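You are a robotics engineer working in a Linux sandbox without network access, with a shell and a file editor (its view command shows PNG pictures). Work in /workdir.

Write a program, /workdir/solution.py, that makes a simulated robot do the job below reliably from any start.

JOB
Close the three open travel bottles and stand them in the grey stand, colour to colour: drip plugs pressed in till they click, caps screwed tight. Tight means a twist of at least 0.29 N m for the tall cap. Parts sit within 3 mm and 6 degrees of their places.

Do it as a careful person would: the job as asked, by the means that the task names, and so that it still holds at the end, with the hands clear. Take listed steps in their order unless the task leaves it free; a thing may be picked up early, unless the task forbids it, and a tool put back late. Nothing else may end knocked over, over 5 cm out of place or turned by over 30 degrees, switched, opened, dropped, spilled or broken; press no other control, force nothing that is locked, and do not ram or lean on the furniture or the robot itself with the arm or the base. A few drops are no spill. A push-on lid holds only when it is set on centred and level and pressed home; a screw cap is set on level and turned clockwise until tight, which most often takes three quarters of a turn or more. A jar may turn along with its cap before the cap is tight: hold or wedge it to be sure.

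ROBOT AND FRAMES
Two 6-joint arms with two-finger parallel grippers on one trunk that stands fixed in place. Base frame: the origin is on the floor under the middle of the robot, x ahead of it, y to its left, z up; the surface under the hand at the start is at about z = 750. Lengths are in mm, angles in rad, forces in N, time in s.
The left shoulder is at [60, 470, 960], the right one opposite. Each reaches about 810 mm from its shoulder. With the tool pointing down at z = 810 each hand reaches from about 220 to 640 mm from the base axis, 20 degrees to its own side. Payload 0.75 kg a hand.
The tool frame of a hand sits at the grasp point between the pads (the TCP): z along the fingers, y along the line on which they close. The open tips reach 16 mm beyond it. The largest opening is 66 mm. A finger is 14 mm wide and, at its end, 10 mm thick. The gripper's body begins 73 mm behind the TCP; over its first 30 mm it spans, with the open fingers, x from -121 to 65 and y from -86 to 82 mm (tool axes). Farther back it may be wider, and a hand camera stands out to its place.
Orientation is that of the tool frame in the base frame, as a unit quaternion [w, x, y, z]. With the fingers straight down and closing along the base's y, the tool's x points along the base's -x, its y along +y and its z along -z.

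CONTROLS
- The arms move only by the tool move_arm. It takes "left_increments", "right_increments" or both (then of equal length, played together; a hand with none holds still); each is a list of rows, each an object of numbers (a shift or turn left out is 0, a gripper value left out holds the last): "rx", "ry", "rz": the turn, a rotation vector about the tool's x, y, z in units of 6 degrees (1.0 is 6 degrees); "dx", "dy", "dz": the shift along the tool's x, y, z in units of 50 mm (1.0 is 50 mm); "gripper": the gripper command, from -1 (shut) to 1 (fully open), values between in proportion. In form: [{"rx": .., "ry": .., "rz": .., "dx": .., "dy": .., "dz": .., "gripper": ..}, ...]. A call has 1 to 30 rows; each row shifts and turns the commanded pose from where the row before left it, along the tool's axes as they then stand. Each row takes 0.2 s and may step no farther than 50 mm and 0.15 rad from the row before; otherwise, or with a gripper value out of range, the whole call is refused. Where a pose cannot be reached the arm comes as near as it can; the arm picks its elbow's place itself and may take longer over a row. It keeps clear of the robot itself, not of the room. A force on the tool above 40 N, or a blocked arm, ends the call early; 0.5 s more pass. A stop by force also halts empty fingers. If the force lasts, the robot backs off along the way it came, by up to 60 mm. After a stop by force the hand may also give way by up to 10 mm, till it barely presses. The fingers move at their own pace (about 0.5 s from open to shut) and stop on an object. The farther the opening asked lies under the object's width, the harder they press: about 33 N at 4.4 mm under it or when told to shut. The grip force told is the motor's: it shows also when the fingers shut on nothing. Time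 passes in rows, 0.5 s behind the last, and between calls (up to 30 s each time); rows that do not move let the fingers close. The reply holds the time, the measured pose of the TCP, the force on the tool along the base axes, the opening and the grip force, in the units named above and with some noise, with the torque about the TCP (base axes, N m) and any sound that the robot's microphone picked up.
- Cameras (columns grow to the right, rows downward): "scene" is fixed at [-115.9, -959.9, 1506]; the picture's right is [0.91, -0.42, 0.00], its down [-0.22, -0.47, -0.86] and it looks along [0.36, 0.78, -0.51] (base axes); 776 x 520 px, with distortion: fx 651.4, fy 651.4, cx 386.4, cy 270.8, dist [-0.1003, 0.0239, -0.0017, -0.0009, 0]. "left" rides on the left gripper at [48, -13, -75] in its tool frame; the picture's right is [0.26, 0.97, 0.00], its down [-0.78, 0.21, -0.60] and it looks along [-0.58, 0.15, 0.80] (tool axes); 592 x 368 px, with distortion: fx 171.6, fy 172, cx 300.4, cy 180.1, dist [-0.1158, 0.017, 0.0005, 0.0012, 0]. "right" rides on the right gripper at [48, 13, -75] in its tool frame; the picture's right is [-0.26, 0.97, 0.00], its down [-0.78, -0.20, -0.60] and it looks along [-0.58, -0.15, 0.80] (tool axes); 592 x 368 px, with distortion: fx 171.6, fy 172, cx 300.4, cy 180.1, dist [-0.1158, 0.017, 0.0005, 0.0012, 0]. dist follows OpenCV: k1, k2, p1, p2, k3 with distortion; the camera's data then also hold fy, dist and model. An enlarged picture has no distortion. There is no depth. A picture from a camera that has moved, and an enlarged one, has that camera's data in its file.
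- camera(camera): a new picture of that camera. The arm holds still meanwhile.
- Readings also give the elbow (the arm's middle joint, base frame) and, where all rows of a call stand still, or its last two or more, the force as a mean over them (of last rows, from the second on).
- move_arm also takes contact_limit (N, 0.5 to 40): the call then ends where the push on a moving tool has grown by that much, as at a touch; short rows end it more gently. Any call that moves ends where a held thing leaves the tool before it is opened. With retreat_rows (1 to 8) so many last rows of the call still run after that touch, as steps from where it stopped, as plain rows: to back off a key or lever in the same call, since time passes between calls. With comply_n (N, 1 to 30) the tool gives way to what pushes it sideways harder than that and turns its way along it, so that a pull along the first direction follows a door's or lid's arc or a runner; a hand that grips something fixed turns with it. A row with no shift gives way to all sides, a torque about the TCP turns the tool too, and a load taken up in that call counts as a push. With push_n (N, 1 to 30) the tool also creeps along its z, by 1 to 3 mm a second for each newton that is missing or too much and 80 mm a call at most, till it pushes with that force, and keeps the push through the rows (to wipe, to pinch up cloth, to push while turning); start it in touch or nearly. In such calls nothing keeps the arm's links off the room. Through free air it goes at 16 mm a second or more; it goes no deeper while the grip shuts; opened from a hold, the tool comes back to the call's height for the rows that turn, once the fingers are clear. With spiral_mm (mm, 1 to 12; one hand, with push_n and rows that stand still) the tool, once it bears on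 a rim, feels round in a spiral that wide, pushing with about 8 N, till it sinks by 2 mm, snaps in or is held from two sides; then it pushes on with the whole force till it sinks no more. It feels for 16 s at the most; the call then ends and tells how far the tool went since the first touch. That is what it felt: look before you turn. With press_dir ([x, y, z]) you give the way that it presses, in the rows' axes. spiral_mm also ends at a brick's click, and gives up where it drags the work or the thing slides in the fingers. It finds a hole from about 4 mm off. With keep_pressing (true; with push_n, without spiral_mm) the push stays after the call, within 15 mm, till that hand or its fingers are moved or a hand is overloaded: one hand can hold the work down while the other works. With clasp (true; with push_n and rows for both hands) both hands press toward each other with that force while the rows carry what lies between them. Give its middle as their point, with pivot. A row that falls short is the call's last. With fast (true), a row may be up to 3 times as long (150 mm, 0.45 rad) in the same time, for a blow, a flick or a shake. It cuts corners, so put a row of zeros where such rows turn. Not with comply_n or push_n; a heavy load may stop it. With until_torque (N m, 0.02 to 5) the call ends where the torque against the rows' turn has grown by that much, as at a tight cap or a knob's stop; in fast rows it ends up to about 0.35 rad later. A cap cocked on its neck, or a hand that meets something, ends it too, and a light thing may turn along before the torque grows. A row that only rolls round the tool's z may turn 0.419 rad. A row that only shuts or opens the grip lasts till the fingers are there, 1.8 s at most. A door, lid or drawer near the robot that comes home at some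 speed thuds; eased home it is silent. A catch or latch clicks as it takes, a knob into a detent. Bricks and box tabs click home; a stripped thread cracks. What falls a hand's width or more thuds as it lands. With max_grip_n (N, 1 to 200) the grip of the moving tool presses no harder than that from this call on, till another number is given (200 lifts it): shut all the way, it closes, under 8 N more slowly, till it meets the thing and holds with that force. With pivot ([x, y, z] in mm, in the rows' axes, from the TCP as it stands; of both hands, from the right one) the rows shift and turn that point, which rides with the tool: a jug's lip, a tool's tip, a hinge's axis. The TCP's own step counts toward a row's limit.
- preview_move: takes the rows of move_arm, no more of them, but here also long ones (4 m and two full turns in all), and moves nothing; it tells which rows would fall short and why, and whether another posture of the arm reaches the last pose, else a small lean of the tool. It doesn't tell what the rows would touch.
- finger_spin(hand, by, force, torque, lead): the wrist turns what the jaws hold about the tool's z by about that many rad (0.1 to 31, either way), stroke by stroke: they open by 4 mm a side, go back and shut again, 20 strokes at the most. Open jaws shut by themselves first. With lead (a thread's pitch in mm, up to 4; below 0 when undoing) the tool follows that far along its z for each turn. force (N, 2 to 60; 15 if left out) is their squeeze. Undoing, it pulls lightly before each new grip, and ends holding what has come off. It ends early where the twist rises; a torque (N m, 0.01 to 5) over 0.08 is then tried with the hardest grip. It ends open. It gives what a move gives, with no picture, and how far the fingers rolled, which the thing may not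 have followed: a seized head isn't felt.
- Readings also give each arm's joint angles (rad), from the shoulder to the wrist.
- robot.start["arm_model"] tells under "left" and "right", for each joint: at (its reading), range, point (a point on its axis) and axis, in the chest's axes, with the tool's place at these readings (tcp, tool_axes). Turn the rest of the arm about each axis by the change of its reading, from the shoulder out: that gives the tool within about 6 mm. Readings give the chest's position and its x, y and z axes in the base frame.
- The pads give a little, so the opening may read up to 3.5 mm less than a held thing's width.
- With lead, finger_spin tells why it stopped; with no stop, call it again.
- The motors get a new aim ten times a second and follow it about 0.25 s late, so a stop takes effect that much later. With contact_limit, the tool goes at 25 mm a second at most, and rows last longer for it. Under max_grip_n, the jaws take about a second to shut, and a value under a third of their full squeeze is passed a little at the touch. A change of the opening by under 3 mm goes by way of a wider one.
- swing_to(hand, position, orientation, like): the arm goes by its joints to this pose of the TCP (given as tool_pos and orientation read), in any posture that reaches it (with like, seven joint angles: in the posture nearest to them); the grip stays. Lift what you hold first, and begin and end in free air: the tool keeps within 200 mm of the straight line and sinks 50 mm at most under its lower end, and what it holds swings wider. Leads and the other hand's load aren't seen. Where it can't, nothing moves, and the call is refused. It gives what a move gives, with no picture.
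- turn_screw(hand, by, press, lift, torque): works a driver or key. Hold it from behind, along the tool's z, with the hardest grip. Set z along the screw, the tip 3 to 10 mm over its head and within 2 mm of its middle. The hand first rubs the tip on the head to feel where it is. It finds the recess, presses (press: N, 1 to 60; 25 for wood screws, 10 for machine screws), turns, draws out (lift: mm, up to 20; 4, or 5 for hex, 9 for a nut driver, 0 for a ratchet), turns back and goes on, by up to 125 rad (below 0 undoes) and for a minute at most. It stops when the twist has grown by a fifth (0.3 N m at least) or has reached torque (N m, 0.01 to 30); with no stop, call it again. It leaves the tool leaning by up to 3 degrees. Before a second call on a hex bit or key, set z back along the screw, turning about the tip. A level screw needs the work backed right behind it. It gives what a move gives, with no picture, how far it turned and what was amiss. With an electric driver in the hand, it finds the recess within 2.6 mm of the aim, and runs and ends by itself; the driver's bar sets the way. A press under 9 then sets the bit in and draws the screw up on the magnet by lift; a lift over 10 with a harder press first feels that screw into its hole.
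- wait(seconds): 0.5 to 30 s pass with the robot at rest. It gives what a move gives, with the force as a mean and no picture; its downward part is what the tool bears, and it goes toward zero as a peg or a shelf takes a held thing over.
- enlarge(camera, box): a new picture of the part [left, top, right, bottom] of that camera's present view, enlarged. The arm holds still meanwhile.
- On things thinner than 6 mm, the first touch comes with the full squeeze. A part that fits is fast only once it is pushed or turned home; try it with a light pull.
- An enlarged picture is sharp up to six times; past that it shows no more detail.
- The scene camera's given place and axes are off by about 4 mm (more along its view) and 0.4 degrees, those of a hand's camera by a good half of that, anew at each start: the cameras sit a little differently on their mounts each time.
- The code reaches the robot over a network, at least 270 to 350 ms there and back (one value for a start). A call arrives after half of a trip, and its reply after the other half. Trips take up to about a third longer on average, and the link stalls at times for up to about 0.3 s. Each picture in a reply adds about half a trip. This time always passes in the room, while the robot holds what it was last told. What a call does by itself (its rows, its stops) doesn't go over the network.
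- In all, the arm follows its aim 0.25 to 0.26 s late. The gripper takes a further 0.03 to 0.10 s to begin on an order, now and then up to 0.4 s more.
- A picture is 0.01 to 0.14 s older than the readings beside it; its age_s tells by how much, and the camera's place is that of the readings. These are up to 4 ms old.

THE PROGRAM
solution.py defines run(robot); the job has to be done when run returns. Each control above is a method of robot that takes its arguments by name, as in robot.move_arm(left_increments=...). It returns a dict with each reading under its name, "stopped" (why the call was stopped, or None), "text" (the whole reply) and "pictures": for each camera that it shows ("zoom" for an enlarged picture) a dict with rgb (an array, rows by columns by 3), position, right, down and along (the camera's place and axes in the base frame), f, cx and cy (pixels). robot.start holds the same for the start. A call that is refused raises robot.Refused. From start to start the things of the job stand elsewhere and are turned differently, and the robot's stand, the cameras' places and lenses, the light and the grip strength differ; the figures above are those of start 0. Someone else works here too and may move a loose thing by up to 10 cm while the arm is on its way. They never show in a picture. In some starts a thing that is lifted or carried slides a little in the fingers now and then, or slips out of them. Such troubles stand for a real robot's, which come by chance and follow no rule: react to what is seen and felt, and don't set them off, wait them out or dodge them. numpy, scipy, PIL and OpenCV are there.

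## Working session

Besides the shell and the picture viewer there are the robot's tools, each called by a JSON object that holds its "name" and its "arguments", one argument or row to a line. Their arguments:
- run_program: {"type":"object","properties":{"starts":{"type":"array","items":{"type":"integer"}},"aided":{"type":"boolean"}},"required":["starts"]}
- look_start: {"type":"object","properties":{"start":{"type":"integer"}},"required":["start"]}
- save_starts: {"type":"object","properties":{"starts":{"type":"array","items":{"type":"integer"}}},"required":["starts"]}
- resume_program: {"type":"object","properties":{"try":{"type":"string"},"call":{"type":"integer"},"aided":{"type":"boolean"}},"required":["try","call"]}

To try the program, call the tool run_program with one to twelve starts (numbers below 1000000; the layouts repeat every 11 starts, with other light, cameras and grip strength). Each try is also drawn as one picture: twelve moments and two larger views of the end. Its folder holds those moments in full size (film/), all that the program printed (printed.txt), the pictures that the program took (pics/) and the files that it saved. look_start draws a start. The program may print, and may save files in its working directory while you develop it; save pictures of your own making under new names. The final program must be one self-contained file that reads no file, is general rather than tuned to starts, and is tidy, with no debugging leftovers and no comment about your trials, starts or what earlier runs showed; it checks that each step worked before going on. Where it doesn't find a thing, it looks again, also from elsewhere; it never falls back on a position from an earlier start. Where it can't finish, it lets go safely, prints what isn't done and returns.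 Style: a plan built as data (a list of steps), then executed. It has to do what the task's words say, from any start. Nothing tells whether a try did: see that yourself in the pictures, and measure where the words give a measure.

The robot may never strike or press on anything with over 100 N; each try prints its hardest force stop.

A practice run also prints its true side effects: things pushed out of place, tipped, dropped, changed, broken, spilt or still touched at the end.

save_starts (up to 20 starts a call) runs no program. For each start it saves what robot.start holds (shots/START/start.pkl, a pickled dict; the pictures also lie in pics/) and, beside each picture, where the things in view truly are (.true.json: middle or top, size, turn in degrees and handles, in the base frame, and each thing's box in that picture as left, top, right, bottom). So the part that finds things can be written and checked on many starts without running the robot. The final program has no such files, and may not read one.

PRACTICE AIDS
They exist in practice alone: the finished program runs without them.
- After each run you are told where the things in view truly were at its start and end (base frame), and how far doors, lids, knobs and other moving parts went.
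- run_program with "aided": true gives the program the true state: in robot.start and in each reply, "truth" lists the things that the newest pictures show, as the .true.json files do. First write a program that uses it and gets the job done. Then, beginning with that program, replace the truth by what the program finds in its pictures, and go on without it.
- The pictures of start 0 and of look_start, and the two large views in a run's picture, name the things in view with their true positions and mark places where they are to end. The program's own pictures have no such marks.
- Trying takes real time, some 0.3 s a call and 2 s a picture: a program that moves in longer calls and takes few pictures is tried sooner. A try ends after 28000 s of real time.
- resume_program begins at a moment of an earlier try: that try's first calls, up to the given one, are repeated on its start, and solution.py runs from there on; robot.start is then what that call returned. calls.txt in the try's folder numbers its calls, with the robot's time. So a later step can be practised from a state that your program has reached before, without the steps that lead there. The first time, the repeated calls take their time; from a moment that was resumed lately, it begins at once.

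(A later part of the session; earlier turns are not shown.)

```bash
cd /workdir/dev; cat p2b_outline.py p2c_shapes.py p2d_parts.py
```

```text
# ---------------------------------------------------------------- outlines of solids

def hull_of(view, points, pose=None):
    """The corners of a convex solid's outline: their places, their pixels, the sides' normals."""
    pixels = view.project(points, pose)
    order = cv2.convexHull(np.float32(pixels), returnPoints=False)[:, 0]
    points, pixels = points[order], pixels[order]
    sides = np.roll(pixels, -1, 0) - pixels
    return points, pixels, unit(sides[:, ::-1] * [1, -1])


def depth_in(hull, pixels):
    """How far inside a convex outline pixels lie; below zero they are outside."""
    _, corners, normals = hull
    return ((corners * normals).sum(1) - pixels @ normals.T).min(-1)


def outline(view, solids, count=90, pose=None):
    """Points along the joint outline of convex solids, with their pixels and outward normals."""
    hulls = [hull_of(view, solid, pose) for solid in solids]
    lengths = [np.r_[0, np.cumsum(np.linalg.norm(np.roll(h[1], -1, 0) - h[1], axis=1))] for h in hulls]
    step = max(max(run[-1] for run in lengths) / count, 0.7)
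    found = []
    for hull, run in zip(hulls, lengths):
        corners, _, normals = hull
        at = np.arange(step / 2, run[-1], step)
        side = np.searchsorted(run, at) - 1
        share = ((at - run[side]) / (run[side + 1] - run[side]))[:, None]
        points = corners[side] * (1 - share) + np.roll(corners, -1, 0)[side] * share
        pixels = view.project(points, pose)
        free = view.shows(pixels, 2)
        for other in hulls:
            if other is not hull:
                free &= depth_in(other, pixels) < -0.3
        found.append(np.c_[points, pixels, normals[side]][free])
    return np.split(np.concatenate(found), [3, 5], 1)


# ---------------------------------------------------------------- the fingers in the picture

TIP_X, TIP_Z = 2.9, 16.5
FINGER_SECTIONS = ((0.0, 5.1, 0.15, 1.75), (-40.0, 13.3, 2.0, 19.0))


def finger_solids(width, sections=FINGER_SECTIONS):
    """Both fingers in the tool's frame; a section is depth, half breadth, inner and outer face."""
    return [np.array([[TIP_X + x * half, way * (width / 2 + y), TIP_Z + depth]
                      for depth, half, *faces in sections for x in (-1, 1) for y in faces])
            for way in (-1, 1)]


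def fit_fingers(view, width):
    """How far the camera sits from its assumed place on the hand, or None if that is unclear."""
    mount = inverse(view.tool) @ view.pose
    scale = view.scale(carry(view.tool, [0, 0, TIP_Z]))
    shift = np.zeros(3)
    for slack in (9.0, 6.0, 4.0, 2.5, 1.5, 1.0, 1.0):
        span = max(2.0, slack * scale)
        points, pixels, normals = outline(view, finger_solids(width), 240, shifted(mount, shift))
        steps, light = profiles(view, "light", pixels, normals, span)
        offset, rise = peaks(steps[3:-3], (light[:, 6:] - light[:, :-6]) / (light[:, 6:] + light[:, :-6] + 30))
        edges = pixels + normals * offset[:, None]
        near_tip = points[:, 2] > TIP_Z - 22
        weight = np.where(points[:, 2] > TIP_Z - 4, 1.0, 0.4) * (rise > 0.1) * near_tip

        def misfit(shift):
            return ((view.project(points, shifted(mount, shift)) - edges) * normals).sum(1) * weight

        shift, _ = robust_fit(misfit, shift, np.full(3, 4.0), max(0.3, span / 6))
    good = (abs(misfit(shift)) < 0.8) & (weight > 0)
    return shift if good.sum() > 0.55 * near_tip.sum() else None


# ---------------------------------------------------------------- shapes of the parts and the hands

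# Each part is a stack of convex pieces, given by heights over its foot and radii.
PROFILES = {
    "bottle": (((0, 17.5), (68, 17.5), (78, 11.3)), ((78, 11.3), (92, 11.3))),
    "plug": (((0, 8.2), (1, 9.1), (8.2, 9.1)), ((8.2, 11.1), (9.5, 11.1)),
             ((9.5, 6.3), (18.6, 6.3), (23, 2.5))),
    "cap": (((0, 14.5), (31.3, 14.5), (33, 12.8)),),
}
BAND = (40.5, 61.5, 17.4)
MOUTH = (92.0, 10.9)
HOLE_FLOOR_Z = 762.0
SEAT_HEIGHT = {"plug": 83.8, "cap": 81.0}


@lru_cache(None)
def solids_of(kind, count=36):
    return [np.concatenate([circle(count) * radius + UP * height for height, radius in piece])
            for piece in PROFILES[kind]]


@dataclass(eq=False)
class Part:
    kind: str
    colour: str
    pose: np.ndarray

    def __str__(self):
        return f"the {self.colour} {self.kind}"

    @property
    def length(self):
        return PROFILES[self.kind][-1][-1][0]

    @property
    def foot(self):
        return self.pose[:3, 3]

    @property
    def axis(self):
        return self.pose[:3, 2]

    @property
    def middle(self):
        return self.foot + self.axis * self.length / 2

    @property
    def tilt(self):
        return angle_between(self.axis, UP)

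    def points(self):
        return carry(self.pose, np.concatenate(solids_of(self.kind, 12)))

    def distance(self, points):
        offset = points - self.foot
        height = offset @ self.axis
        radius = np.sqrt(np.maximum((offset ** 2).sum(1) - height ** 2, 0))
        return np.min([beyond(radius - max(r for _, r in piece),
                              np.maximum(piece[0][0] - height, height - piece[-1][0]))
                       for piece in PROFILES[self.kind]], 0)


def upright(foot):
    return frame(np.eye(3), foot)


def beyond(*excesses):
    """Distance from a box or a cylinder, from how far a point lies beyond each of its bounds."""
    excesses = np.array(excesses)
    return np.sqrt((np.maximum(excesses, 0) ** 2).sum(0)) + np.minimum(excesses.max(0), 0)


def block(xs, ys, zs):
    return np.array(list(itertools.product(xs, ys, zs)), float)


def skin_of(corners, spacing):
    """Points all over the surface of a convex solid."""
    hull = ConvexHull(corners)
    points = [corners]
    for a, b, c in corners[hull.simplices]:
        count = int(max(norm(b - a), norm(c - a), norm(c - b)) / spacing * 2) + 1
        points.append([a + (b - a) * i / count + (c - a) * j / count
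                       for i in range(count + 1) for j in range(count + 1 - i)])
    points = np.concatenate(points)
    first = np.unique(np.round(points / spacing), axis=0, return_index=True)[1]
    return np.r_[corners, points[first]]


@lru_cache(None)
class Hand:
    """The shape of a gripper at one opening, in the tool's frame."""

    FINGER = ((TIP_Z, 5.2, 2.5), (-20, 17.5, 18), (-50, 26, 28), (-73, 26, 36))
    CAMERA_BOX = ((-102, -88), (-121, -103), (-114, -118), (-72, -140), (-30, -140), (-30, -100))

    def __init__(self, side, opening):
        eye_y = -13 if side == "left" else 13
        fingers = [np.array([[TIP_X + x * breadth, way * (opening / 2 + y), z]
                             for z, breadth, thickness in self.FINGER
                             for x in (-1, 1) for y in (0, thickness)]) for way in (-1, 1)]
        body = [block((-32, 32), (-84, 82), (-73, -110)),
                np.r_[circle(8) * 14 + [52, eye_y, -76], circle(8) * 14 + [52, eye_y, -90],
                      [[52, eye_y, -68]], block([30], (eye_y - 8, eye_y + 8), (-80, -105))],
                np.array([[x, y, z] for x, z in self.CAMERA_BOX for y in (-26, 26)], float),
                np.r_[circle(8) * 35 - UP * 110, circle(8) * 35 - UP * 225]]
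        self.faces = [np.unique(ConvexHull(piece).equations.round(4), axis=0) for piece in fingers + body]
        self.skin = np.concatenate([skin_of(piece, 8.0) for piece in fingers]
                                   + [skin_of(piece, 14.0) for piece in body])

    def distance(self, pose, points):
        local = carry(inverse(pose), points)
        return np.min([(local @ face[:, :3].T + face[:, 3]).max(1) for face in self.faces], 0)


# ---------------------------------------------------------------- the room

class Room:
    """What is known to stand on the table. Boxes are given along and across the stand."""

    BOARD = ((-220, 200), (-160, 90), BOARD_Z)
    BOXES = (BOARD, ((-95, 95), (-31, 31), STAND_Z), ((-104, 104), (-40, 40), 767.0),
             ((-1000, -400), (-400, 150), 875.0), ((400, 1000), (-400, 150), 790.0))
    RING_HOLDERS = ((-136, 5), (-183, -34), (-183, 46))
    LEAFLET_GAP, LEAFLET_SLOPE = 228.0, 0.35

    def __init__(self, stand):
        self.stand = stand
        self.parts = {}
        self.surveyed = False

    def level_at(self, point):
        along, sideways, _ = self.stand.local(point)
        (a0, a1), (s0, s1), top = self.BOARD
        return top if a0 < along < a1 and s0 < sideways < s1 else TABLE_Z

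    def clearance(self, points, ignore=()):
        """The least distance of the points from everything but the ignored parts."""
        along, sideways, _ = self.stand.local(points).T
        z = points[:, 2]
        reach = max([self.LEAFLET_GAP] + [35 - self.stand.local(p.middle)[1] for p in self.parts.values()])
        floor = TABLE_Z if self.surveyed else 860.0
        least = min(z.min() - floor, (reach + self.LEAFLET_SLOPE * (z - TABLE_Z) + sideways).min())
        low = z < 905
        if not low.any():
            return min(least, 25.0)
        points, along, sideways, z = points[low], along[low], sideways[low], z[low]
        for (a0, a1), (s0, s1), top in self.BOXES:
            if z.min() < top + 25:
                least = min(least, beyond(np.maximum(a0 - along, along - a1),
                                          np.maximum(s0 - sideways, sideways - s1), z - top).min())
        if z.min() < 780:
            for a, s in self.RING_HOLDERS:
                least = min(least, beyond(np.hypot(along - a, sideways - s) - 13, z - 766).min())
        lower, upper = points.min(0), points.max(0)
        for part in self.parts.values():
            if part not in ignore and (np.maximum(lower - part.middle, part.middle - upper) < 72).all():
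                least = min(least, part.distance(points).min())
        return min(least, 25.0)


# ---------------------------------------------------------------- parts in pictures

LYING_TILT = {"bottle": 90 * DEG, "plug": 117 * DEG, "cap": 90 * DEG}
COLOUR_HEIGHT = {"bottle": 51.0, "plug": 9.0, "cap": 16.5}


def arc_normals(view, points, outward):
    pixels = view.project(points)
    normals = unit(np.gradient(pixels, axis=0)[:, ::-1] * [1, -1])
    side = ((view.project(points + 0.1 * outward) - pixels) * normals).sum(1)
    return np.c_[points, pixels, normals * np.sign(side)[:, None]]


def band_outline(view, bottle):
    """The near edges and the sides of the band: the glass bends whatever lies behind them."""
    low, high, radius = BAND
    eye = carry(inverse(bottle.pose), view.eye)
    half = np.arccos(radius / max(np.hypot(*eye[:2]), radius + 3))
    around = np.array([level(bearing(eye) + share * half) for share in np.linspace(-0.9, 0.9, 24)])
    edges = [(around * radius + UP * low, -UP), (around * radius + UP * high, UP)]
    for side in (level(bearing(eye) - half), level(bearing(eye) + half)):
        edges.append((side * radius + np.outer(np.linspace(low + 2, high - 2, 12), UP), side))
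    rows = [arc_normals(view, carry(bottle.pose, points), bottle.pose[:3, :3] @ way) for points, way in edges]
    return np.split(np.concatenate(rows), [3, 5], 1)


def opaque_solids(part):
    if part.kind == "bottle":
        return [carry(part.pose, np.concatenate([circle(16) * BAND[2] + UP * z for z in BAND[:2]]))]
    return [carry(part.pose, solid) for solid in solids_of(part.kind, 16)]


def uncovered(view, pixels, covers, margin=1.5):
    free = view.shows(pixels, 2)
    for hull in covers:
        free &= depth_in(hull, pixels) < -margin
    return free


def edges_of(view, part, covers, span, mouth):
    """Model points of a part with the edges found for them, and how many points should have shown."""
    if part.kind == "bottle":
        points, pixels, normals = band_outline(view, part)
    else:
        points, pixels, normals = outline(view, [carry(part.pose, s) for s in solids_of(part.kind)])
    edges, usable = colour_edges(view, part.colour, pixels, normals, span)
    free = uncovered(view, pixels, covers) & ~view.is_black(pixels - 2 * normals)
    found, count = [np.c_[points, edges, normals][free & usable]], free.sum()
    if part.kind == "bottle" and mouth:
        ring = circle(48) @ part.pose[:3, :3].T
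        points = part.foot + part.axis * MOUTH[0] + ring * MOUTH[1]
        if unit(view.eye - points.mean(0)) @ part.axis > 0.45 and view.scale(points[0]) > 2:
            pixels, normals = loop_normals(view, points, ring)
            reach = int(np.clip(1.8 * view.scale(points[0]), 3, 14))
            steps, light = profiles(view, "light", pixels, normals, span + reach / 2)
            beside = np.minimum(light[:, :-2 * reach], light[:, 2 * reach:])
            offset, dip = peaks(steps[reach:-reach], 1 - light[:, reach:-reach] / (beside + 5))
            free = uncovered(view, pixels, covers)
            found.append(np.c_[points, pixels + normals * offset[:, None], normals][free & (dip > 0.2)])
            count += 0.7 * free.sum()
    return np.concatenate(found), count


@dataclass(eq=False)
class Sight:
    """A picture of a part, the outlines that cover it there and how far (mm) its aim may be off."""
    view: View
    covers: list
    drift: float = 0.0
    share: float = 0.0
    count: float = 0.0


def fit_part(part, sights, sigma, slacks=(5, 3.5, 2, 1.2, 0.8), basis=np.eye(3), mouth=True):
    """Move a part till its edges lie on its pictures; each sight is told how well they then do."""
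    centre = frame(basis, part.foot + part.axis * COLOUR_HEIGHT[part.kind])
    local = inverse(centre) @ part.pose
    scales = [sight.view.scale(centre[:3, 3]) for sight in sights]
    sigma = np.r_[sigma, np.repeat([max(sight.drift, 1e-3) for sight in sights], 2)]
    x = np.zeros(len(sigma))

    def camera(k, x):
        pose = sights[k].view.pose
        return shifted(pose, pose[:3, :2] @ x[6 + 2 * k:8 + 2 * k])

    for slack in slacks:
        pose, data = centre @ nudge(x[:6]) @ local, []
        for k, (sight, scale) in enumerate(zip(sights, scales)):
            span = max(2.0, slack * scale)
            aimed = copy.copy(sight.view)
            aimed.pose = camera(k, x)
            rows, sight.count = edges_of(aimed, replace(part, pose=pose), sight.covers, span, mouth)
            data.append((carry(inverse(pose), rows[:, :3]), rows[:, 3:5], rows[:, 5:], max(0.4, span / 6)))

        def misfits(x):
            pose = centre @ nudge(x[:6]) @ local
            return [((sights[k].view.project(carry(pose, points), camera(k, x)) - edges) * normals).sum(1)
                    for k, (points, edges, normals, _) in enumerate(data)]

        x, _ = robust_fit(lambda x: np.concatenate([m / d[3] for m, d in zip(misfits(x), data)]),
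                          x, sigma, 1.0, 2)
    for sight, scale, misfit in zip(sights, scales, misfits(x)):
        sight.share = min(1.0, (abs(misfit) < max(0.8, 0.4 * scale)).sum() / max(sight.count, 25))
    return replace(part, pose=centre @ nudge(x[:6]) @ local)


def agreement(sights):
    """How well a fit suits its pictures, with the worst of three or more left out."""
    shares = sorted(sight.share for sight in sights)
    return float(np.mean(shares[-2:]) * 0.85 + np.mean(shares) * 0.15) if len(shares) > 1 else 0.0


def resting(kind, colour, spot, floor, tilt=0.0, heading=0.0):
    """A part at rest on a floor, with the middle of its colour over a spot."""
    part = Part(kind, colour, frame(rot_z(heading) @ rot_y(tilt), np.zeros(3)))
    shift = spot - part.axis * COLOUR_HEIGHT[kind]
    return replace(part, pose=shifted(part.pose, np.r_[shift[:2], floor - part.points()[:, 2].min()]))


def recognise(kinds, colour, spot, floor, sights):
    """The part and pose that best explain a patch of colour, and their agreement with the pictures."""
    guesses = []
    for kind in kinds:
        guesses.append(resting(kind, colour, spot, floor))
        if kind != "bottle" or spot[2] < 785:
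            turns = range(0, 180 if kind == "cap" else 360, 45)
            guesses += [resting(kind, colour, spot, floor, LYING_TILT[kind], turn * DEG) for turn in turns]
    for slacks, keep in (((7, 4, 2), 4), ((4, 3, 2, 1.2, 1), 1)):
        rated = []
        for guess in guesses:
            fitted = fit_part(guess, sights, [6, 6, 3, 0.25, 0.25, 0.35], slacks)
            afloat = abs(fitted.points()[:, 2].min() - floor)
            rated.append((agreement(sights) - 0.03 * max(afloat - 7, 0), fitted))
        rated.sort(key=lambda pair: -pair[0])
        guesses = [fitted for _, fitted in rated[:keep]]
    return guesses[0], rated[0][0]


def hollowness(view, cap, way):
    """How uneven one end of a cap looks (way 1: its top, -1: its foot); None if it faces away."""
    end = cap.middle + cap.axis * way * cap.length / 2
    if unit(view.eye - end) @ cap.axis * way < 0.3:
        return None
    rings = np.array([end + circle(24) @ cap.pose[:3, :3].T * radius for radius in (3, 6, 9, 11)])
    pixels = view.project(rings)
    if not view.shows(pixels).all() or np.mean(view.sample(cap.colour, pixels) > TINT_LEVEL[cap.colour]) < 0.9:
        return None
    light = np.log(view.sample("light", pixels).ravel() + 5)
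    slope = np.c_[(rings - end).reshape(-1, 3), np.ones(len(light))]
    return float(np.std(light - slope @ np.linalg.lstsq(slope, light, rcond=1e-6)[0]))


def turned_over(part):
    return replace(part, pose=part.pose @ frame(rot_y(np.pi), UP * part.length))


def colour_spots(sights, colour, stand, height):
    """Places at one height where several pictures agree on a colour, the clearest first."""
    cell = 3.0
    along, sideways = np.meshgrid(np.arange(-430, 411, cell), np.arange(-330, 191, cell))
    ground = np.stack([along, sideways, 0 * along], -1) @ rot_z(stand.heading).T + stand.centre
    ground[..., 2] = height
    votes, voters = 0, 0
    for sight in sights:
        pixels = sight.view.project(ground)
        known = uncovered(sight.view, pixels, sight.covers) & ~sight.view.is_black(pixels)
        tint = sight.view.sample(colour, pixels, 0) / TINT_LEVEL[colour]
        votes, voters = votes + np.clip(2 * tint - 1, 0, 1) * known, voters + known
    share = np.float32(np.clip(votes - 1, 0, None) / np.maximum(voters - 1, 1))
    share[(abs(along) < 95) & (abs(sideways) < 31)] = 0
    share = cv2.GaussianBlur(share, (0, 0), 5 / cell)
    tops = np.argwhere((share == cv2.dilate(share, np.ones((9, 9)))) & (share > 0.22))
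    return [ground[tuple(top)] for top in sorted(tops, key=lambda top: -share[tuple(top)])]
```

```bash
cd /workdir/dev; cat p3_arm.py p4_paths.py p5_eyes.py
```

```text
# ---------------------------------------------------------------- one arm

FULL_OPENING = 66.0


class Arm:
    """One arm: its readings, the pose it was told, and the calibration that links them to the room."""

    def __init__(self, robot, side):
        self.robot, self.side = robot, side
        start = robot.start
        chest = frame(np.array(start["chest axes"]).T, start["chest position"])
        self.told = Chain(start["arm_model"][side], chest)
        self.true = Chain(start["arm_model"][side], chest)
        self.lens = View(start["pictures"][side])
        self.read(start)
        self.told_mount = inverse(self.told.pose(self.joints)) @ self.lens.told
        self.mount = self.told_mount
        self.aim = self.joints.copy()
        self.way = np.zeros(6)
        self.trim = np.zeros((2, 6))
        self.sightings = []
        self.in_step = False
        self.load = None
        self.keeps_level = True
        self.rest = self.told.solve(frame(hand_axes(0), self.told.shoulder * [1, 1, 0] + [290, 0, 1030]))

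    # readings

    def read(self, reply):
        self.reply = reply
        w, x, y, z = reply[f"{self.side}_orientation"]
        pose = frame(Rotation.from_quat([x, y, z, w]).as_matrix(), reply[f"{self.side}_tool_pos"])
        joints = np.array(reply[f"{self.side}_joint angles"])[Chain.JOINTS]
        self.joints = self.refined(joints, pose, 8e-4)
        self.width = reply[f"{self.side}_width"]
        self.force = np.array(reply[f"{self.side}_wrist_force"], float)
        self.moment = np.array(reply[f"{self.side}_moment"], float)

    def refined(self, joints, pose, turn_noise):
        weight = 1 / np.repeat([0.1, turn_noise], 3)
        slope = np.r_[self.told.jacobian(joints) * weight[:, None], np.eye(6) / 5e-4]
        error = np.r_[gap(self.told.pose(joints), pose) * weight, np.zeros(6)]
        return joints + np.linalg.lstsq(slope, error, rcond=None)[0]

    @property
    def pose(self):
        return self.true.pose(self.joints)

    def heading_to(self, point):
        return bearing(point - self.true.shoulder)

    def distance_to(self, point):
        return norm((point - self.true.shoulder)[:2])

    def solve(self, pose):
        joints = self.true.solve(pose, 0.1)
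        if joints is None:
            raise Setback(f"the {self.side} arm cannot reach {pose[:3, 3].round()}")
        return joints

    # pictures

    def look(self, points=None, margin=0.0):
        """A picture from the hand, enlarged to the points and so many millimetres around them."""
        self.lens.pose = self.pose @ self.mount
        view = take_picture(self.robot, self.side, self.lens, points, margin)
        view.joints = self.refined(self.joints, view.told @ inverse(self.told_mount), 2e-4)
        self.place(view)
        return view

    def place(self, view):
        view.tool = self.true.pose(view.joints)
        view.pose = view.tool @ self.mount

    def sight_stand(self, view, stand):
        """Keep what a picture of the stand tells of the camera's true pose."""
        seen, score = spot_stand(view, stand.centre, 70)
        starts = [view.pose] * (len(self.sightings) > 2) + [stand_as_seen(stand, seen) @ view.pose] * (score > 0.3)
        fits = [fit_to_stand(view, stand, start, [30] * 3 + [0.1] * 3) for start in starts]
        pose, curvature, share = max(fits, key=lambda fit: fit[2], default=(None, None, 0))
        if share < 0.5:
            return False
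        spread = np.linalg.inv(curvature + np.eye(6) * 1e-6) + np.diag([0.4] * 3 + [0.003] * 3) ** 2
        weight = np.linalg.cholesky(np.linalg.inv(spread)).T
        self.sightings.append((view.joints, pose, stand.centre, weight))
        return True

    def calibrate(self, mount_shift=None):
        """Fit the joints' zeros, the base and the camera's mount to the sightings of the stand."""
        prior = np.array([0.02] * 3 + [0.035] * 3 + [20, 20, 5, 0.015, 0.015, 0.05] + [2.5] * 3 + [0.005] * 3)
        expected = np.zeros(len(prior))
        if mount_shift is not None:
            expected[12:15], prior[12:15] = mount_shift, 0.3

        def adopt(x):
            self.true.zero = x[:6]
            self.true.base = self.told.base @ nudge(x[6:12])
            self.mount = shifted(self.told_mount @ nudge(np.r_[0, 0, 0, x[15:]]), x[12:15])

        def misfit(scaled):
            adopt(expected + scaled * prior)
            errors = [scaled]
            for joints, pose, centre, weight in self.sightings:
                change = self.true.pose(joints) @ self.mount @ inverse(pose)
                errors.append(weight @ np.r_[carry(change, centre) - centre, turn_of(change)])
            return np.concatenate(errors)

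        fit = least_squares(misfit, np.zeros(len(prior)), loss="soft_l1", f_scale=2.5)
        errors = np.linalg.norm(misfit(fit.x)[len(prior):].reshape(-1, 6), axis=1)
        if len(errors) > 4 and errors.max() > 6:
            del self.sightings[errors.argmax()]
            return self.calibrate(mount_shift)
        return errors

    # motion

    def lead(self, joints, way):
        """How far the aim has to lie ahead of each joint, against weight and friction."""
        elbow, wrist, tool = self.told.links(joints)
        outward = unit((wrist - self.told.shoulder) * [1, 1, 0])
        arm, fore, hand = ((b - a) @ outward for a, b in
                           ((self.told.shoulder, wrist), (elbow, wrist), (wrist, tool[:3, 3])))
        sag = np.array([0, 0.039 * arm + 0.012 * hand, 0.036 * fore + 0.01 * hand, 0, 0.022 * hand, 0])
        drag = np.array([4.5, 2 + 0.56 * sag[1], 7.0, 2.0, 2.5, 5.5])
        trim = np.where(way > 0, self.trim[0], self.trim[1]) * abs(way)
        return (way * drag - sag) / 1000 + trim

    def aims_for(self, path):
        """The aims that lead the joints along a path, with the slack taken up first."""
        aims, previous = [], self.joints
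        for joints in path:
            step = joints - previous
            moving = abs(step) > 4e-4
            way = np.where(moving, np.sign(step), self.way)
            if not aims and (way != self.way).any():
                slack = previous + self.lead(previous, np.where(way != self.way, 0.6 * way, way))
                aims.append(np.where(way != self.way, slack, self.aim))
            self.way, previous = way, np.where(moving, joints, previous)
            aims.append(joints + self.lead(joints, way))
        return aims

    def rows_for(self, aims):
        rows, pose = [], self.told.pose(self.aim)
        for aim in aims:
            target = self.told.pose(aim)
            step = gap(pose, target)
            count = int(max(norm(step[:3]) / 48, norm(step[3:]) / 0.147)) + 1
            start = pose
            for k in range(1, count + 1):
                after = blend(start, target, k / count)
                local = inverse(pose) @ after
                values = np.r_[local[:3, 3] / 50, turn_of(local) / (6 * DEG)]
                rows.append(dict(zip(("dx", "dy", "dz", "rx", "ry", "rz"), map(float, values))))
                pose = after
            self.aim = aim
        return rows

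    def send(self, rows, **options):
        """Play rows; a call that ends early leaves the told pose unknown."""
        for first in range(0, len(rows), 30):
            self.read(self.robot.move_arm(**{f"{self.side}_increments": rows[first:first + 30]}, **options))
            if self.reply["stopped"]:
                self.in_step = False
                return False
        return True

    def swing(self, joints):
        """Go by the joints, which also makes the told pose known again."""
        self.way = np.where(abs(joints - self.joints) > 2e-3, np.sign(joints - self.joints), 0)
        aim = joints + self.lead(joints, self.way)
        pose = self.told.pose(aim)
        x, y, z, w = Rotation.from_matrix(pose[:3, :3]).as_quat()
        try:
            self.read(self.robot.swing_to(hand=self.side, position=pose[:3, 3].tolist(),
                                          orientation=[w, x, y, z], like=np.insert(aim, 2, 0).tolist()))
        except self.robot.Refused as reason:
            raise Setback(f"the {self.side} arm found no way: {reason}")
        self.aim, self.in_step = aim, not self.reply["stopped"]

    def follow(self, path, opening=None, learn=True, **options):
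        if not self.in_step:
            self.swing(self.joints)
        before = path[-3] if len(path) > 2 else self.joints
        rows = self.rows_for(self.aims_for(path))
        if opening is not None:
            rows[0]["gripper"] = grip_value(opening)
        done = self.send(rows, **options)
        if done and learn:
            error = np.clip(path[-1] - self.joints, -0.005, 0.005) * (abs(path[-1] - before) > 0.003)
            self.trim = np.clip(self.trim + 0.6 * error * [self.way > 0, self.way < 0], -0.012, 0.012)
        return done

    def line(self, pose, speed=120.0):
        """The joint path of a straight move, eased at both ends."""
        here = self.pose
        step = gap(here, pose)
        count = int(max(norm(step[:3]) / speed, norm(step[3:]) / 0.55) / 0.2 * 1.25) + 2
        shares = np.arange(1, count + 1) / count
        shares = shares - np.sin(2 * np.pi * shares) / (2 * np.pi) * 0.35
        return [self.solve(blend(here, pose, share)) for share in shares]

    def go(self, pose, speed=120.0, opening=None):
        if not self.follow(self.line(pose, speed), opening):
            raise Setback(f"the {self.side} arm was stopped: {self.reply['stopped']}")

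    def run_leg(self, leg):
        """Follow a leg of a route; past a straight wrist the joints have to be told."""
        leg = np.array(leg)
        if abs(leg[:, 4]).min() > 0.25:
            shares = np.linspace(0, 1, int(len(leg) * 0.8) + 3)[1:]
            places = (shares - np.sin(2 * np.pi * shares) / (2 * np.pi) * 0.3) * (len(leg) - 1)
            self.follow(np.array([np.interp(places, np.arange(len(leg)), q) for q in leg.T]).T)
        else:
            for joints in leg[::-7][::-1][int((len(leg) - 1) % 7 == 0):]:
                self.swing(joints)
                if self.reply["stopped"]:
                    break
        if self.reply["stopped"]:
            raise Setback(f"the {self.side} arm was stopped: {self.reply['stopped']}")
        if abs(self.joints - leg[-1]).max() > 0.06:
            self.swing(leg[-1])

    def settle(self, pose, tolerance=0.5, tries=3):
        """Trim the aim till the readings agree with the pose."""
        joints = self.solve(pose)
        for _ in range(tries):
            error = joints - self.joints
            if norm(gap(self.pose, pose)[:3]) < tolerance and abs(error).max() < 0.008:
                break
            same = np.sign(error) == self.way
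            worth = abs(error) > np.array([0.5, 0.5, 0.7, 2, 1.5, 4]) / 1000
            aim = np.where(same, self.aim + error, joints + self.lead(joints, np.sign(error) * 0.8))
            self.way = np.where(worth, np.sign(error), self.way)
            self.send(self.rows_for([np.where(worth, aim, self.aim)]))

    def grip(self, opening, force=200):
        self.send([{"gripper": grip_value(opening)}], max_grip_n=force)


def grip_value(opening):
    return float(np.clip(2 * opening / FULL_OPENING - 1, -1, 1))


def take_picture(robot, camera, lens, points=None, margin=0.0):
    if points is not None:
        around = np.r_[np.eye(3), -np.eye(3)] * margin
        pixels = lens.project(np.reshape(points, (-1, 1, 3)) + around).reshape(-1, 2)
        low, high = pixels.min(0), pixels.max(0)
        half = np.maximum((high - low) / 2, lens.size / 12)
        middle = np.clip((low + high) / 2, np.minimum(half, lens.size / 2),
                         np.maximum(lens.size - half, lens.size / 2))
        box = np.r_[np.maximum(middle - half, 0), np.minimum(middle + half, lens.size)]
        if (half < 0.42 * lens.size).all():
            reply = robot.enlarge(camera=camera, box=[int(round(v)) for v in box])
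            return View(reply["pictures"]["zoom"])
    return View(robot.camera(camera=camera)["pictures"][camera])


# ---------------------------------------------------------------- moving clear of things

def segment_distance(points, a, b):
    share = np.clip((points - a) @ (b - a) / ((b - a) @ (b - a)), 0, 1)
    return np.linalg.norm(points - a - share[:, None] * (b - a), axis=1)


def body_points(arm, joints, opening):
    """Points over the gripper and along the forearm."""
    elbow, wrist, tool = arm.true.links(joints)
    forearm = wrist + np.outer(np.linspace(0, 0.7, 5), elbow - wrist) - UP * 35
    return np.r_[carry(tool, Hand(arm.side, round(opening)).skin), forearm]


def gap_to_arm(points, arm, joints, opening):
    """The least distance of points from an arm in a posture."""
    elbow, wrist, tool = arm.true.links(joints)
    near = points[segment_distance(points, wrist, tool[:3, 3]) < 170]
    least = Hand(arm.side, round(opening)).distance(tool, near).min() if len(near) else 45.0
    return min(least, segment_distance(points, wrist, elbow).min() - 45,
               segment_distance(points, elbow, arm.true.shoulder).min() - 55)


def reach_for(arm, pose):
    """Joints for a pose, drawn in toward the shoulder as far as the arm's length demands."""
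    inward = -level(arm.heading_to(pose[:3, 3]))
    for back in range(0, 130, 10):
        joints = arm.true.solve(shifted(pose, inward * back), 0.35)
        if joints is not None:
            return joints
    return None


def steady(path, most=0.35):
    """Whether a path of joints is complete and without jumps."""
    return all(q is not None for q in path) and abs(np.diff(path, axis=0)).max() < most


def joint_leg(arm, start, end):
    count = int(max(abs(end - start).max() / 0.1,
                    norm(gap(arm.true.pose(start), arm.true.pose(end))[:3]) / 22)) + 1
    return [start + (end - start) * share for share in np.linspace(0, 1, count + 1)]


def straight_leg(arm, start, end):
    first, last = arm.true.pose(start), arm.true.pose(end)
    step = gap(first, last)
    count = int(max(norm(step[3:]) / 0.1, norm(step[:3]) / 22)) + 1
    leg = [start] + [arm.true.solve(blend(first, last, (k + 1) / count), 0.1) for k in range(count)]
    return leg if steady(leg) and abs(np.array(leg)[:, 4]).min() > 0.25 else None


class Mover:
    """Finds and follows ways for the arms through the room."""

    def __init__(self, arms, room):
        self.arms, self.room = arms, room

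    def other(self, arm):
        return self.arms[SIDES[1 - SIDES.index(arm.side)]]

    def clearance(self, arm, joints, opening, load=None, ignore=(), alone=False):
        """Room left around an arm and its load, which is a part posed in the tool's frame."""
        points = body_points(arm, joints, opening)
        if load is not None:
            points = np.r_[points, carry(arm.true.pose(joints), load.points())]
        least = self.room.clearance(points, ignore)
        if alone:
            return least
        other = self.other(arm)
        return min(least, gap_to_arm(points, other, other.joints, other.width) - 3)

    def route(self, arm, start, goal, opening, load=None, alone=False):
        """Legs of joints from one posture to another, as low as is safe, or None."""
        ends = [self.clearance(arm, q, opening, load, alone=alone) for q in (start, goal)]
        spots = [arm.true.pose(q)[:3, 3] for q in (start, goal)]

        def safe(joints):
            pose = arm.true.pose(joints)
            need = min([14.0] + [end - 1 + 0.15 * norm(pose[:3, 3] - spot) for end, spot in zip(ends, spots)])
            spills = load is not None and load.kind == "bottle" and arm.keeps_level and (
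                angle_between(pose[:3, :3] @ load.axis, UP) > 12 * DEG)
            return not spills and self.clearance(arm, joints, opening, load, alone=alone) >= need

        def leg(a, b):
            for option in (straight_leg(arm, a, b), joint_leg(arm, a, b)):
                if option is not None and all(safe(q) for q in option[1:]):
                    return option
            return None

        def raised(joints, height):
            pose = arm.true.pose(joints)
            return joints if pose[2, 3] > height - 5 else reach_for(arm, shifted(pose, UP * (height - pose[2, 3])))

        detours = [[]] + [[raised(start, z), raised(goal, z)] for z in (870, 900, 930, 960, 1000, 1040)]
        detours += [[raised(start, z), arm.rest, raised(goal, z)] for z in (940, 1020)]
        for detour in detours:
            if any(q is None for q in detour):
                continue
            stops, legs = [start, *detour, goal], []
            for a, b in zip(stops, stops[1:]):
                if abs(a - b).max() > 1e-6:
                    legs.append(leg(a, b))
                    if legs[-1] is None:
                        break
            else:
                return legs
        return None

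    def travel(self, arm, goal, opening=None):
        width = arm.width if opening is None else max(opening, arm.width)
        legs = self.route(arm, arm.joints, goal, width, arm.load)
        if legs is None:
            raise Setback(f"the {arm.side} arm has no clear way")
        for leg in legs:
            arm.run_leg(leg)
        if opening is not None and abs(opening - arm.width) > 3:
            arm.grip(opening)

    def rest(self, arm):
        if abs(arm.joints - arm.rest).max() > 0.05:
            self.travel(arm, arm.rest)


# ---------------------------------------------------------------- looking at the table

# Poses for seeing the stand: out and sideways from it, height, lean and roll (degrees).
STAND_VIEWS = ((0, 0, 1000, 0, 0), (20, 0, 930, 0, -60), (20, 0, 930, 0, 60), (-60, 100, 950, 0, 30),
               (-60, -100, 950, 0, -30), (-50, 0, 925, 40, 0), (-130, 0, 950, 65, 0),
               (-110, -30, 925, 55, 25), (-30, 0, 950, 35, 155), (-60, 30, 960, 30, -150))
# Poses for seeing the table: out and aside from the stand's middle, height, lean and heading inward.
TABLE_VIEWS = ((-90, 190, 1090, 15, 0), (20, 260, 1020, 5, 25), (-60, 130, 1000, 22, -15), (90, 200, 1060, -8, 60))


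class Eyes:
    """Calibrates the cameras on the stand and finds the parts."""

    def __init__(self, robot, arms):
        self.robot, self.arms = robot, arms
        self.scene = View(robot.start["pictures"]["scene"])
        self.scene_fix = np.eye(4)
        self.room = self.mover = None
        self.sights = {}

    def from_scene(self, points=None, margin=0.0):
        view = take_picture(self.robot, "scene", self.scene, points, margin)
        view.pose = self.scene_fix @ view.told
        return view

    # the stand

    def find_stand(self):
        """Spot the stand from the hands' resting places or else from farther in."""
        ahead = np.array([420.0, 0.0, STAND_Z])
        for inward in (0, 200, 330):
            for arm in self.arms.values():
                spot = arm.told.pose(arm.rest)[:3, 3]
                spot[1] -= np.sign(spot[1]) * inward
                arm.swing(arm.solve(frame(hand_axes(arm.heading_to(spot)), spot)))
            for look in (lambda: self.from_scene([ahead], 260), *(arm.look for arm in self.arms.values())):
                view = look()
                stand, score = spot_stand(view, ahead, 260)
                if score > 0.4:
                    stand = settle_stand(view, stand)
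                    self.room = Room(stand)
                    self.mover = Mover(self.arms, self.room)
                    return
        raise Setback("the stand is not in sight")

    def holes(self):
        return [self.room.stand.hole(colour) for colour in COLOURS]

    def calibrate(self, arm):
        """Tie an arm's readings and its camera to the stand and to its own fingers."""
        stand = self.room.stand
        self.mover.rest(self.mover.other(arm))
        arm.sightings, shifts = [], []
        arm.grip(36)
        for out, aside, height, lean, roll in STAND_VIEWS:
            radius = min(arm.distance_to(stand.centre) + out, 530 + 200 * np.sin(lean * DEG))
            heading = arm.heading_to(stand.centre) + aside / radius
            spot = np.r_[(arm.true.shoulder + level(heading) * radius)[:2], height]
            joints = arm.true.solve(frame(hand_axes(heading, lean * DEG, roll * DEG * arm.true.sign), spot))
            if joints is None or self.mover.clearance(arm, joints, FULL_OPENING) < 5:
                continue
            self.mover.travel(arm, joints)
            if arm.width < 50:
                view = arm.look(carry(arm.pose, [[0, -28, TIP_Z], [0, 28, TIP_Z], [0, 0, -15]]), 8)
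                view.pose = view.tool @ arm.told_mount
                shifts += [shift for shift in [fit_fingers(view, arm.width)] if shift is not None]
                if len(shifts) == 2:
                    arm.grip(FULL_OPENING)
            if arm.sight_stand(arm.look(self.holes(), 32 if arm.sightings else 60), stand):
                arm.calibrate(np.mean(shifts, 0) if shifts else None)
        arm.grip(FULL_OPENING)
        if len(arm.sightings) < 5:
            raise Setback(f"the {arm.side} hand's camera does not make out the stand")

    def aim_scene(self):
        stand = self.room.stand
        view = self.from_scene(self.holes(), 60)
        seen, score = spot_stand(view, stand.centre, 60)
        if score > 0.4:
            start = stand_as_seen(stand, settle_stand(view, seen)) @ view.pose
            pose, _, share = fit_to_stand(view, stand, start, [4] * 3 + [0.005] * 3)
            if share > 0.6:
                self.scene_fix = pose @ inverse(view.told)
                self.scene.pose = self.scene_fix @ self.scene.told

    # the parts

    def covers(self, view, arm, part=None, skip=()):
        """Outlines of the fingers, and of whatever else is known to lie in front of a part."""
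        solids = []
        if arm is not None:
            solids += [carry(view.tool, finger) for finger in finger_solids(arm.width)]
        if part is not None:
            others = [p for p in self.room.parts.values() if p not in skip
                      and (p.kind, p.colour) != (part.kind, part.colour)]
            if arm is not None and arm.load is not None and arm.load.kind != part.kind:
                others.append(replace(arm.load, pose=view.tool @ arm.load.pose))
            sight = part.foot + part.axis * COLOUR_HEIGHT[part.kind] - view.eye
            for other in others:
                offset = other.foot + other.axis * COLOUR_HEIGHT[other.kind] - view.eye
                if norm(offset) < norm(sight) and angle_between(offset, sight) < 0.7:
                    solids += opaque_solids(other)
        return [hull_of(view, solid) for solid in solids]

    def take_posts(self, which):
        """Bring both hands to a pair of places from which they overlook the table."""
        out, aside, height, lean, heading = TABLE_VIEWS[which % len(TABLE_VIEWS)]
        for arm, way in zip(self.arms.values(), (1, -1)):
            spot = self.room.stand.centre * [1, 1, 0] + [out, way * aside, height]
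            joints = reach_for(arm, frame(hand_axes(-way * heading * DEG, lean * DEG), spot))
            if joints is not None:
                self.mover.travel(arm, joints, FULL_OPENING)

    def all_cameras(self, points, margin, wide=False):
        sights = []
        for arm in self.arms.values():
            arm.lens.pose = arm.pose @ arm.mount
            if wide or arm.lens.shows(arm.lens.project(points), 4).all():
                view = arm.look(None if wide else points, margin)
                sights.append(Sight(view, self.covers(view, arm), 1.5))
        if wide or self.scene.shows(self.scene.project(points), 4).all():
            sights.append(Sight(self.from_scene(points, margin), [], 3.5))
        return sights

    def search(self, wanted):
        """Find the wanted (kind, colour) parts anywhere on the table."""
        wanted = set(wanted)
        for key in wanted:
            self.room.parts.pop(key, None)
        for which in range(len(TABLE_VIEWS) + 1):
            self.take_posts(which)
            if np.array_equal(self.scene_fix, np.eye(4)):
                self.aim_scene()
            stand = self.room.stand
            corners = [stand.centre + [x, y, -20] for x in (-130, 270) for y in (-380, 380)]
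            overview = self.all_cameras(corners, 20, wide=True)
            for colour in COLOURS:
                self.search_colour(colour, [kind for kind, c in wanted if c == colour], overview, which > 0)
            wanted -= set(self.room.parts)
            if not wanted:
                self.room.surveyed = True
                return
        raise Setback("not in sight: " + ", ".join(f"the {colour} {kind}" for kind, colour in sorted(wanted)))

    def search_colour(self, colour, kinds, overview, also_lying):
        best = {}
        groups = ((804, [k for k in kinds if k == "bottle"]),
                  (765, [k for k in kinds if k != "bottle" or also_lying]))
        for height, group in groups:
            for spot in colour_spots(overview, colour, self.room.stand, height)[:7] if group else []:
                if all(best.get(kind, (0,))[0] > 0.8 for kind in group):
                    break
                known = list(self.room.parts.values()) + [entry[1] for entry in best.values() if entry[0] > 0.8]
                if any(p.colour == colour and p.distance(spot[None])[0] < 3 for p in known):
                    continue
                sights = self.all_cameras([spot], 32)
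                if len(sights) > 1:
                    part, score = recognise(group, colour, spot, self.room.level_at(spot), sights)
                    if score > max(0.55, best.get(part.kind, (0,))[0]):
                        best[part.kind] = (score, part, sights)
        for kind, (_, part, sights) in best.items():
            self.room.parts[kind, colour] = self.right_way_up(part, sights)
            self.sights[kind, colour] = sights

    def right_way_up(self, part, sights):
        return part
```

```bash
cd /workdir/dev; cat y_debug.py x4.py off.py
```

```text
import pickle, time, traceback
np.set_printoptions(suppress=True,precision=1,linewidth=200)
LOG=[]; TRUTH={}; G={}
_init=View.__init__
def _vi(self,picture):
    _init(self,picture); self.raw=picture['rgb']
View.__init__=_vi
def pack(view): 
    return dict(jpg=cv2.imencode('.jpg',np.ascontiguousarray(view.raw),[1,95,cv2.IMWRITE_JPEG_SAMPLING_FACTOR,cv2.IMWRITE_JPEG_SAMPLING_FACTOR_444])[1],focal=view.focal,middle=view.middle,dist=view.dist,told=view.told,pose=view.pose,tool=view.tool)
def packs(sights): return [dict(view=pack(s.view),covers=s.covers,drift=s.drift) for s in sights]
def save(): pickle.dump(LOG,open('log.pkl','wb'))
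class Spy:
    def __init__(s,r): s.r=r; s.start=r.start; s.Refused=r.Refused; s.n=0; s.t=0; s.truth=[]; s.note(r.start)
    def note(s,r):
        s.t=r.get('time',s.t)
        if r.get('pictures') and r.get('truth'): s.truth=r['truth']+[t for t in s.truth if not any(u['name']==t['name'] and norm(np.subtract(u['centre'],t['centre']))<15 for u in r['truth'])][:40]
        if r.get('heard') or r.get('stopped'): print(f'   >> call {s.n} t={s.t}',r.get('heard') or '',r.get('stopped') or '')
    def __getattr__(s,k):
        f=getattr(s.r,k)
        def g(**kw):
            s.n+=1; r=f(**kw); s.note(r); return r
        return g
def truth_of(part):
    ts=[t for t in G['robot'].truth if (part.colour+'-banded' if part.kind=='bottle' else 'drip plug' if part.kind=='plug' else 'tall cap') in t['name']]
    return min(ts,key=lambda t:norm(t['centre']-to_true(part.middle))) if ts else None
def to_true(p):
    t=[t for t in G['robot'].truth if t['name']=='bottle stand']
    if 'stand' not in G:
        if not t: return p
        G['stand']=np.array(t[0]['centre'][:2]+[STAND_Z],float)
    return G['stand']+rot_z(np.pi/2)@G['eyes'].room.stand.local(p)
def versus(part):
    t=truth_of(part); s=f'{part} at {part.middle} tilt {part.tilt/DEG:.0f} az {bearing(part.axis)/DEG:.0f}'
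    return s if t is None else s+f" | err {to_true(part.middle)-t['centre']} tilt {t['tilt']} yaw {t['yaw']:.0f}"
_rec=recognise
def recognise(kinds,colour,spot,floor,sights):
    t0=time.process_time(); part,score=_rec(kinds,colour,spot,floor,sights)
    print(f'  rec {spot} {score:.2f} n={len(sights)}',versus(part),f'{time.process_time()-t0:.1f}s')
    LOG.append(dict(tag='rec',kinds=kinds,colour=colour,spot=spot,floor=floor,sights=packs(sights),pose=part.pose,kind=part.kind,score=score,truth=truth_of(part),mid=to_true(part.middle)))
    return part,score
_sc=Eyes.search_colour
def _sc2(self,colour,kinds,overview,lying):
    if colour=='blue': LOG.append(dict(tag='overview',sights=packs(overview),stand=(self.room.stand.centre,self.room.stand.heading)))
    return _sc(self,colour,kinds,overview,lying)
Eyes.search_colour=_sc2
_cal=Eyes.calibrate
def _cal2(self,arm):
    _cal(self,arm); G['eyes']=self
    print(arm.side,'t',G['robot'].t,'n',len(arm.sightings),'zero',arm.true.zero*1000,'base',gap(arm.told.base,arm.true.base)*[1,1,1,1e3,1e3,1e3],'mount',gap(arm.told_mount,arm.mount)[:3],'err',np.array([norm(carry(arm.true.pose(j)@arm.mount@inverse(p),c)-c) for j,p,c,w in arm.sightings]))
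Eyes.calibrate=_cal2
def run(robot):
    robot=G['robot']=Spy(robot)
    try:
        arms={s:Arm(robot,s) for s in SIDES}; eyes=G['eyes']=Eyes(robot,arms)
        eyes.find_stand(); print('stand',eyes.room.stand)
        for a in arms.values(): eyes.calibrate(a)
        eyes.search(itertools.product(PROFILES,COLOURS))
        for p in eyes.room.parts.values(): print(versus(p))
    except Exception: traceback.print_exc(file=__import__('sys').stdout)
    finally: save(); print('.'*1500); print('done')
import glob,pickle,json,time,sys
for _f in sorted(glob.glob('/workdir/dev/p[0-9]*.py')): exec(compile(open(_f).read(),_f,'exec'))
from PIL import Image
np.set_printoptions(suppress=True,precision=2,linewidth=200)
def mkview(d):
    T=d['told']; pic=dict(rgb=d['rgb'],f=d['focal'][0],fy=d['focal'][1],cx=d['middle'][0],cy=d['middle'][1],dist=d['dist'],position=T[:3,3],right=T[:3,0],down=T[:3,1],along=T[:3,2])
    v=View(pic); v.pose=d['pose']; v.tool=d['tool']; v.raw=d['rgb']; v.d=d; return v
def loadlog(run): return pickle.load(open(f'/workdir/runs/{run}/log.pkl','rb'))
def sheet(ims,cols,scale=1.0,out='/workdir/pics/a.png'):
    w=max(i.shape[1] for i in ims);h=max(i.shape[0] for i in ims); rows=(len(ims)+cols-1)//cols
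    W=np.zeros((h*rows,w*cols,3),np.uint8)
    for k,i in enumerate(ims): W[h*(k//cols):h*(k//cols)+i.shape[0],w*(k%cols):w*(k%cols)+i.shape[1]]=i
    if scale!=1: W=cv2.resize(W,None,fx=scale,fy=scale,interpolation=cv2.INTER_AREA)
    Image.fromarray(W).save(out)
def dots(im,px,col=(255,255,0),r=1):
    for p in np.reshape(px,(-1,2)):
        if np.isfinite(p).all() and abs(p).max()<5000: cv2.circle(im,(int(p[0]*8),int(p[1]*8)),int(r*8),col,-1,cv2.LINE_AA,3)
def bright(im,g=0.55): return (255*(im/255.)**g).astype(np.uint8)
def unpack(d):
    d=dict(d); d['rgb']=cv2.imdecode(d['jpg'],1); return mkview(d)
def unpacks(ss): return [Sight(unpack(s['view']),s['covers'],s['drift']) for s in ss]
def draw(view,part,im=None,col=(255,255,0)):
    im=bright(view.raw,.75).copy() if im is None else im
    px=band_outline(view,part)[1] if part.kind=='bottle' else outline(view,[carry(part.pose,s) for s in solids_of(part.kind)])[1]
    if part.kind=='bottle': dots(im,view.project(carry(part.pose,circle(24)*MOUTH[1]+UP*MOUTH[0])),(255,0,0))
    dots(im,px,col); return im
def fitsize(im,w=592): return cv2.resize(im,(w,int(im.shape[0]*w/im.shape[1])),interpolation=cv2.INTER_AREA)
```

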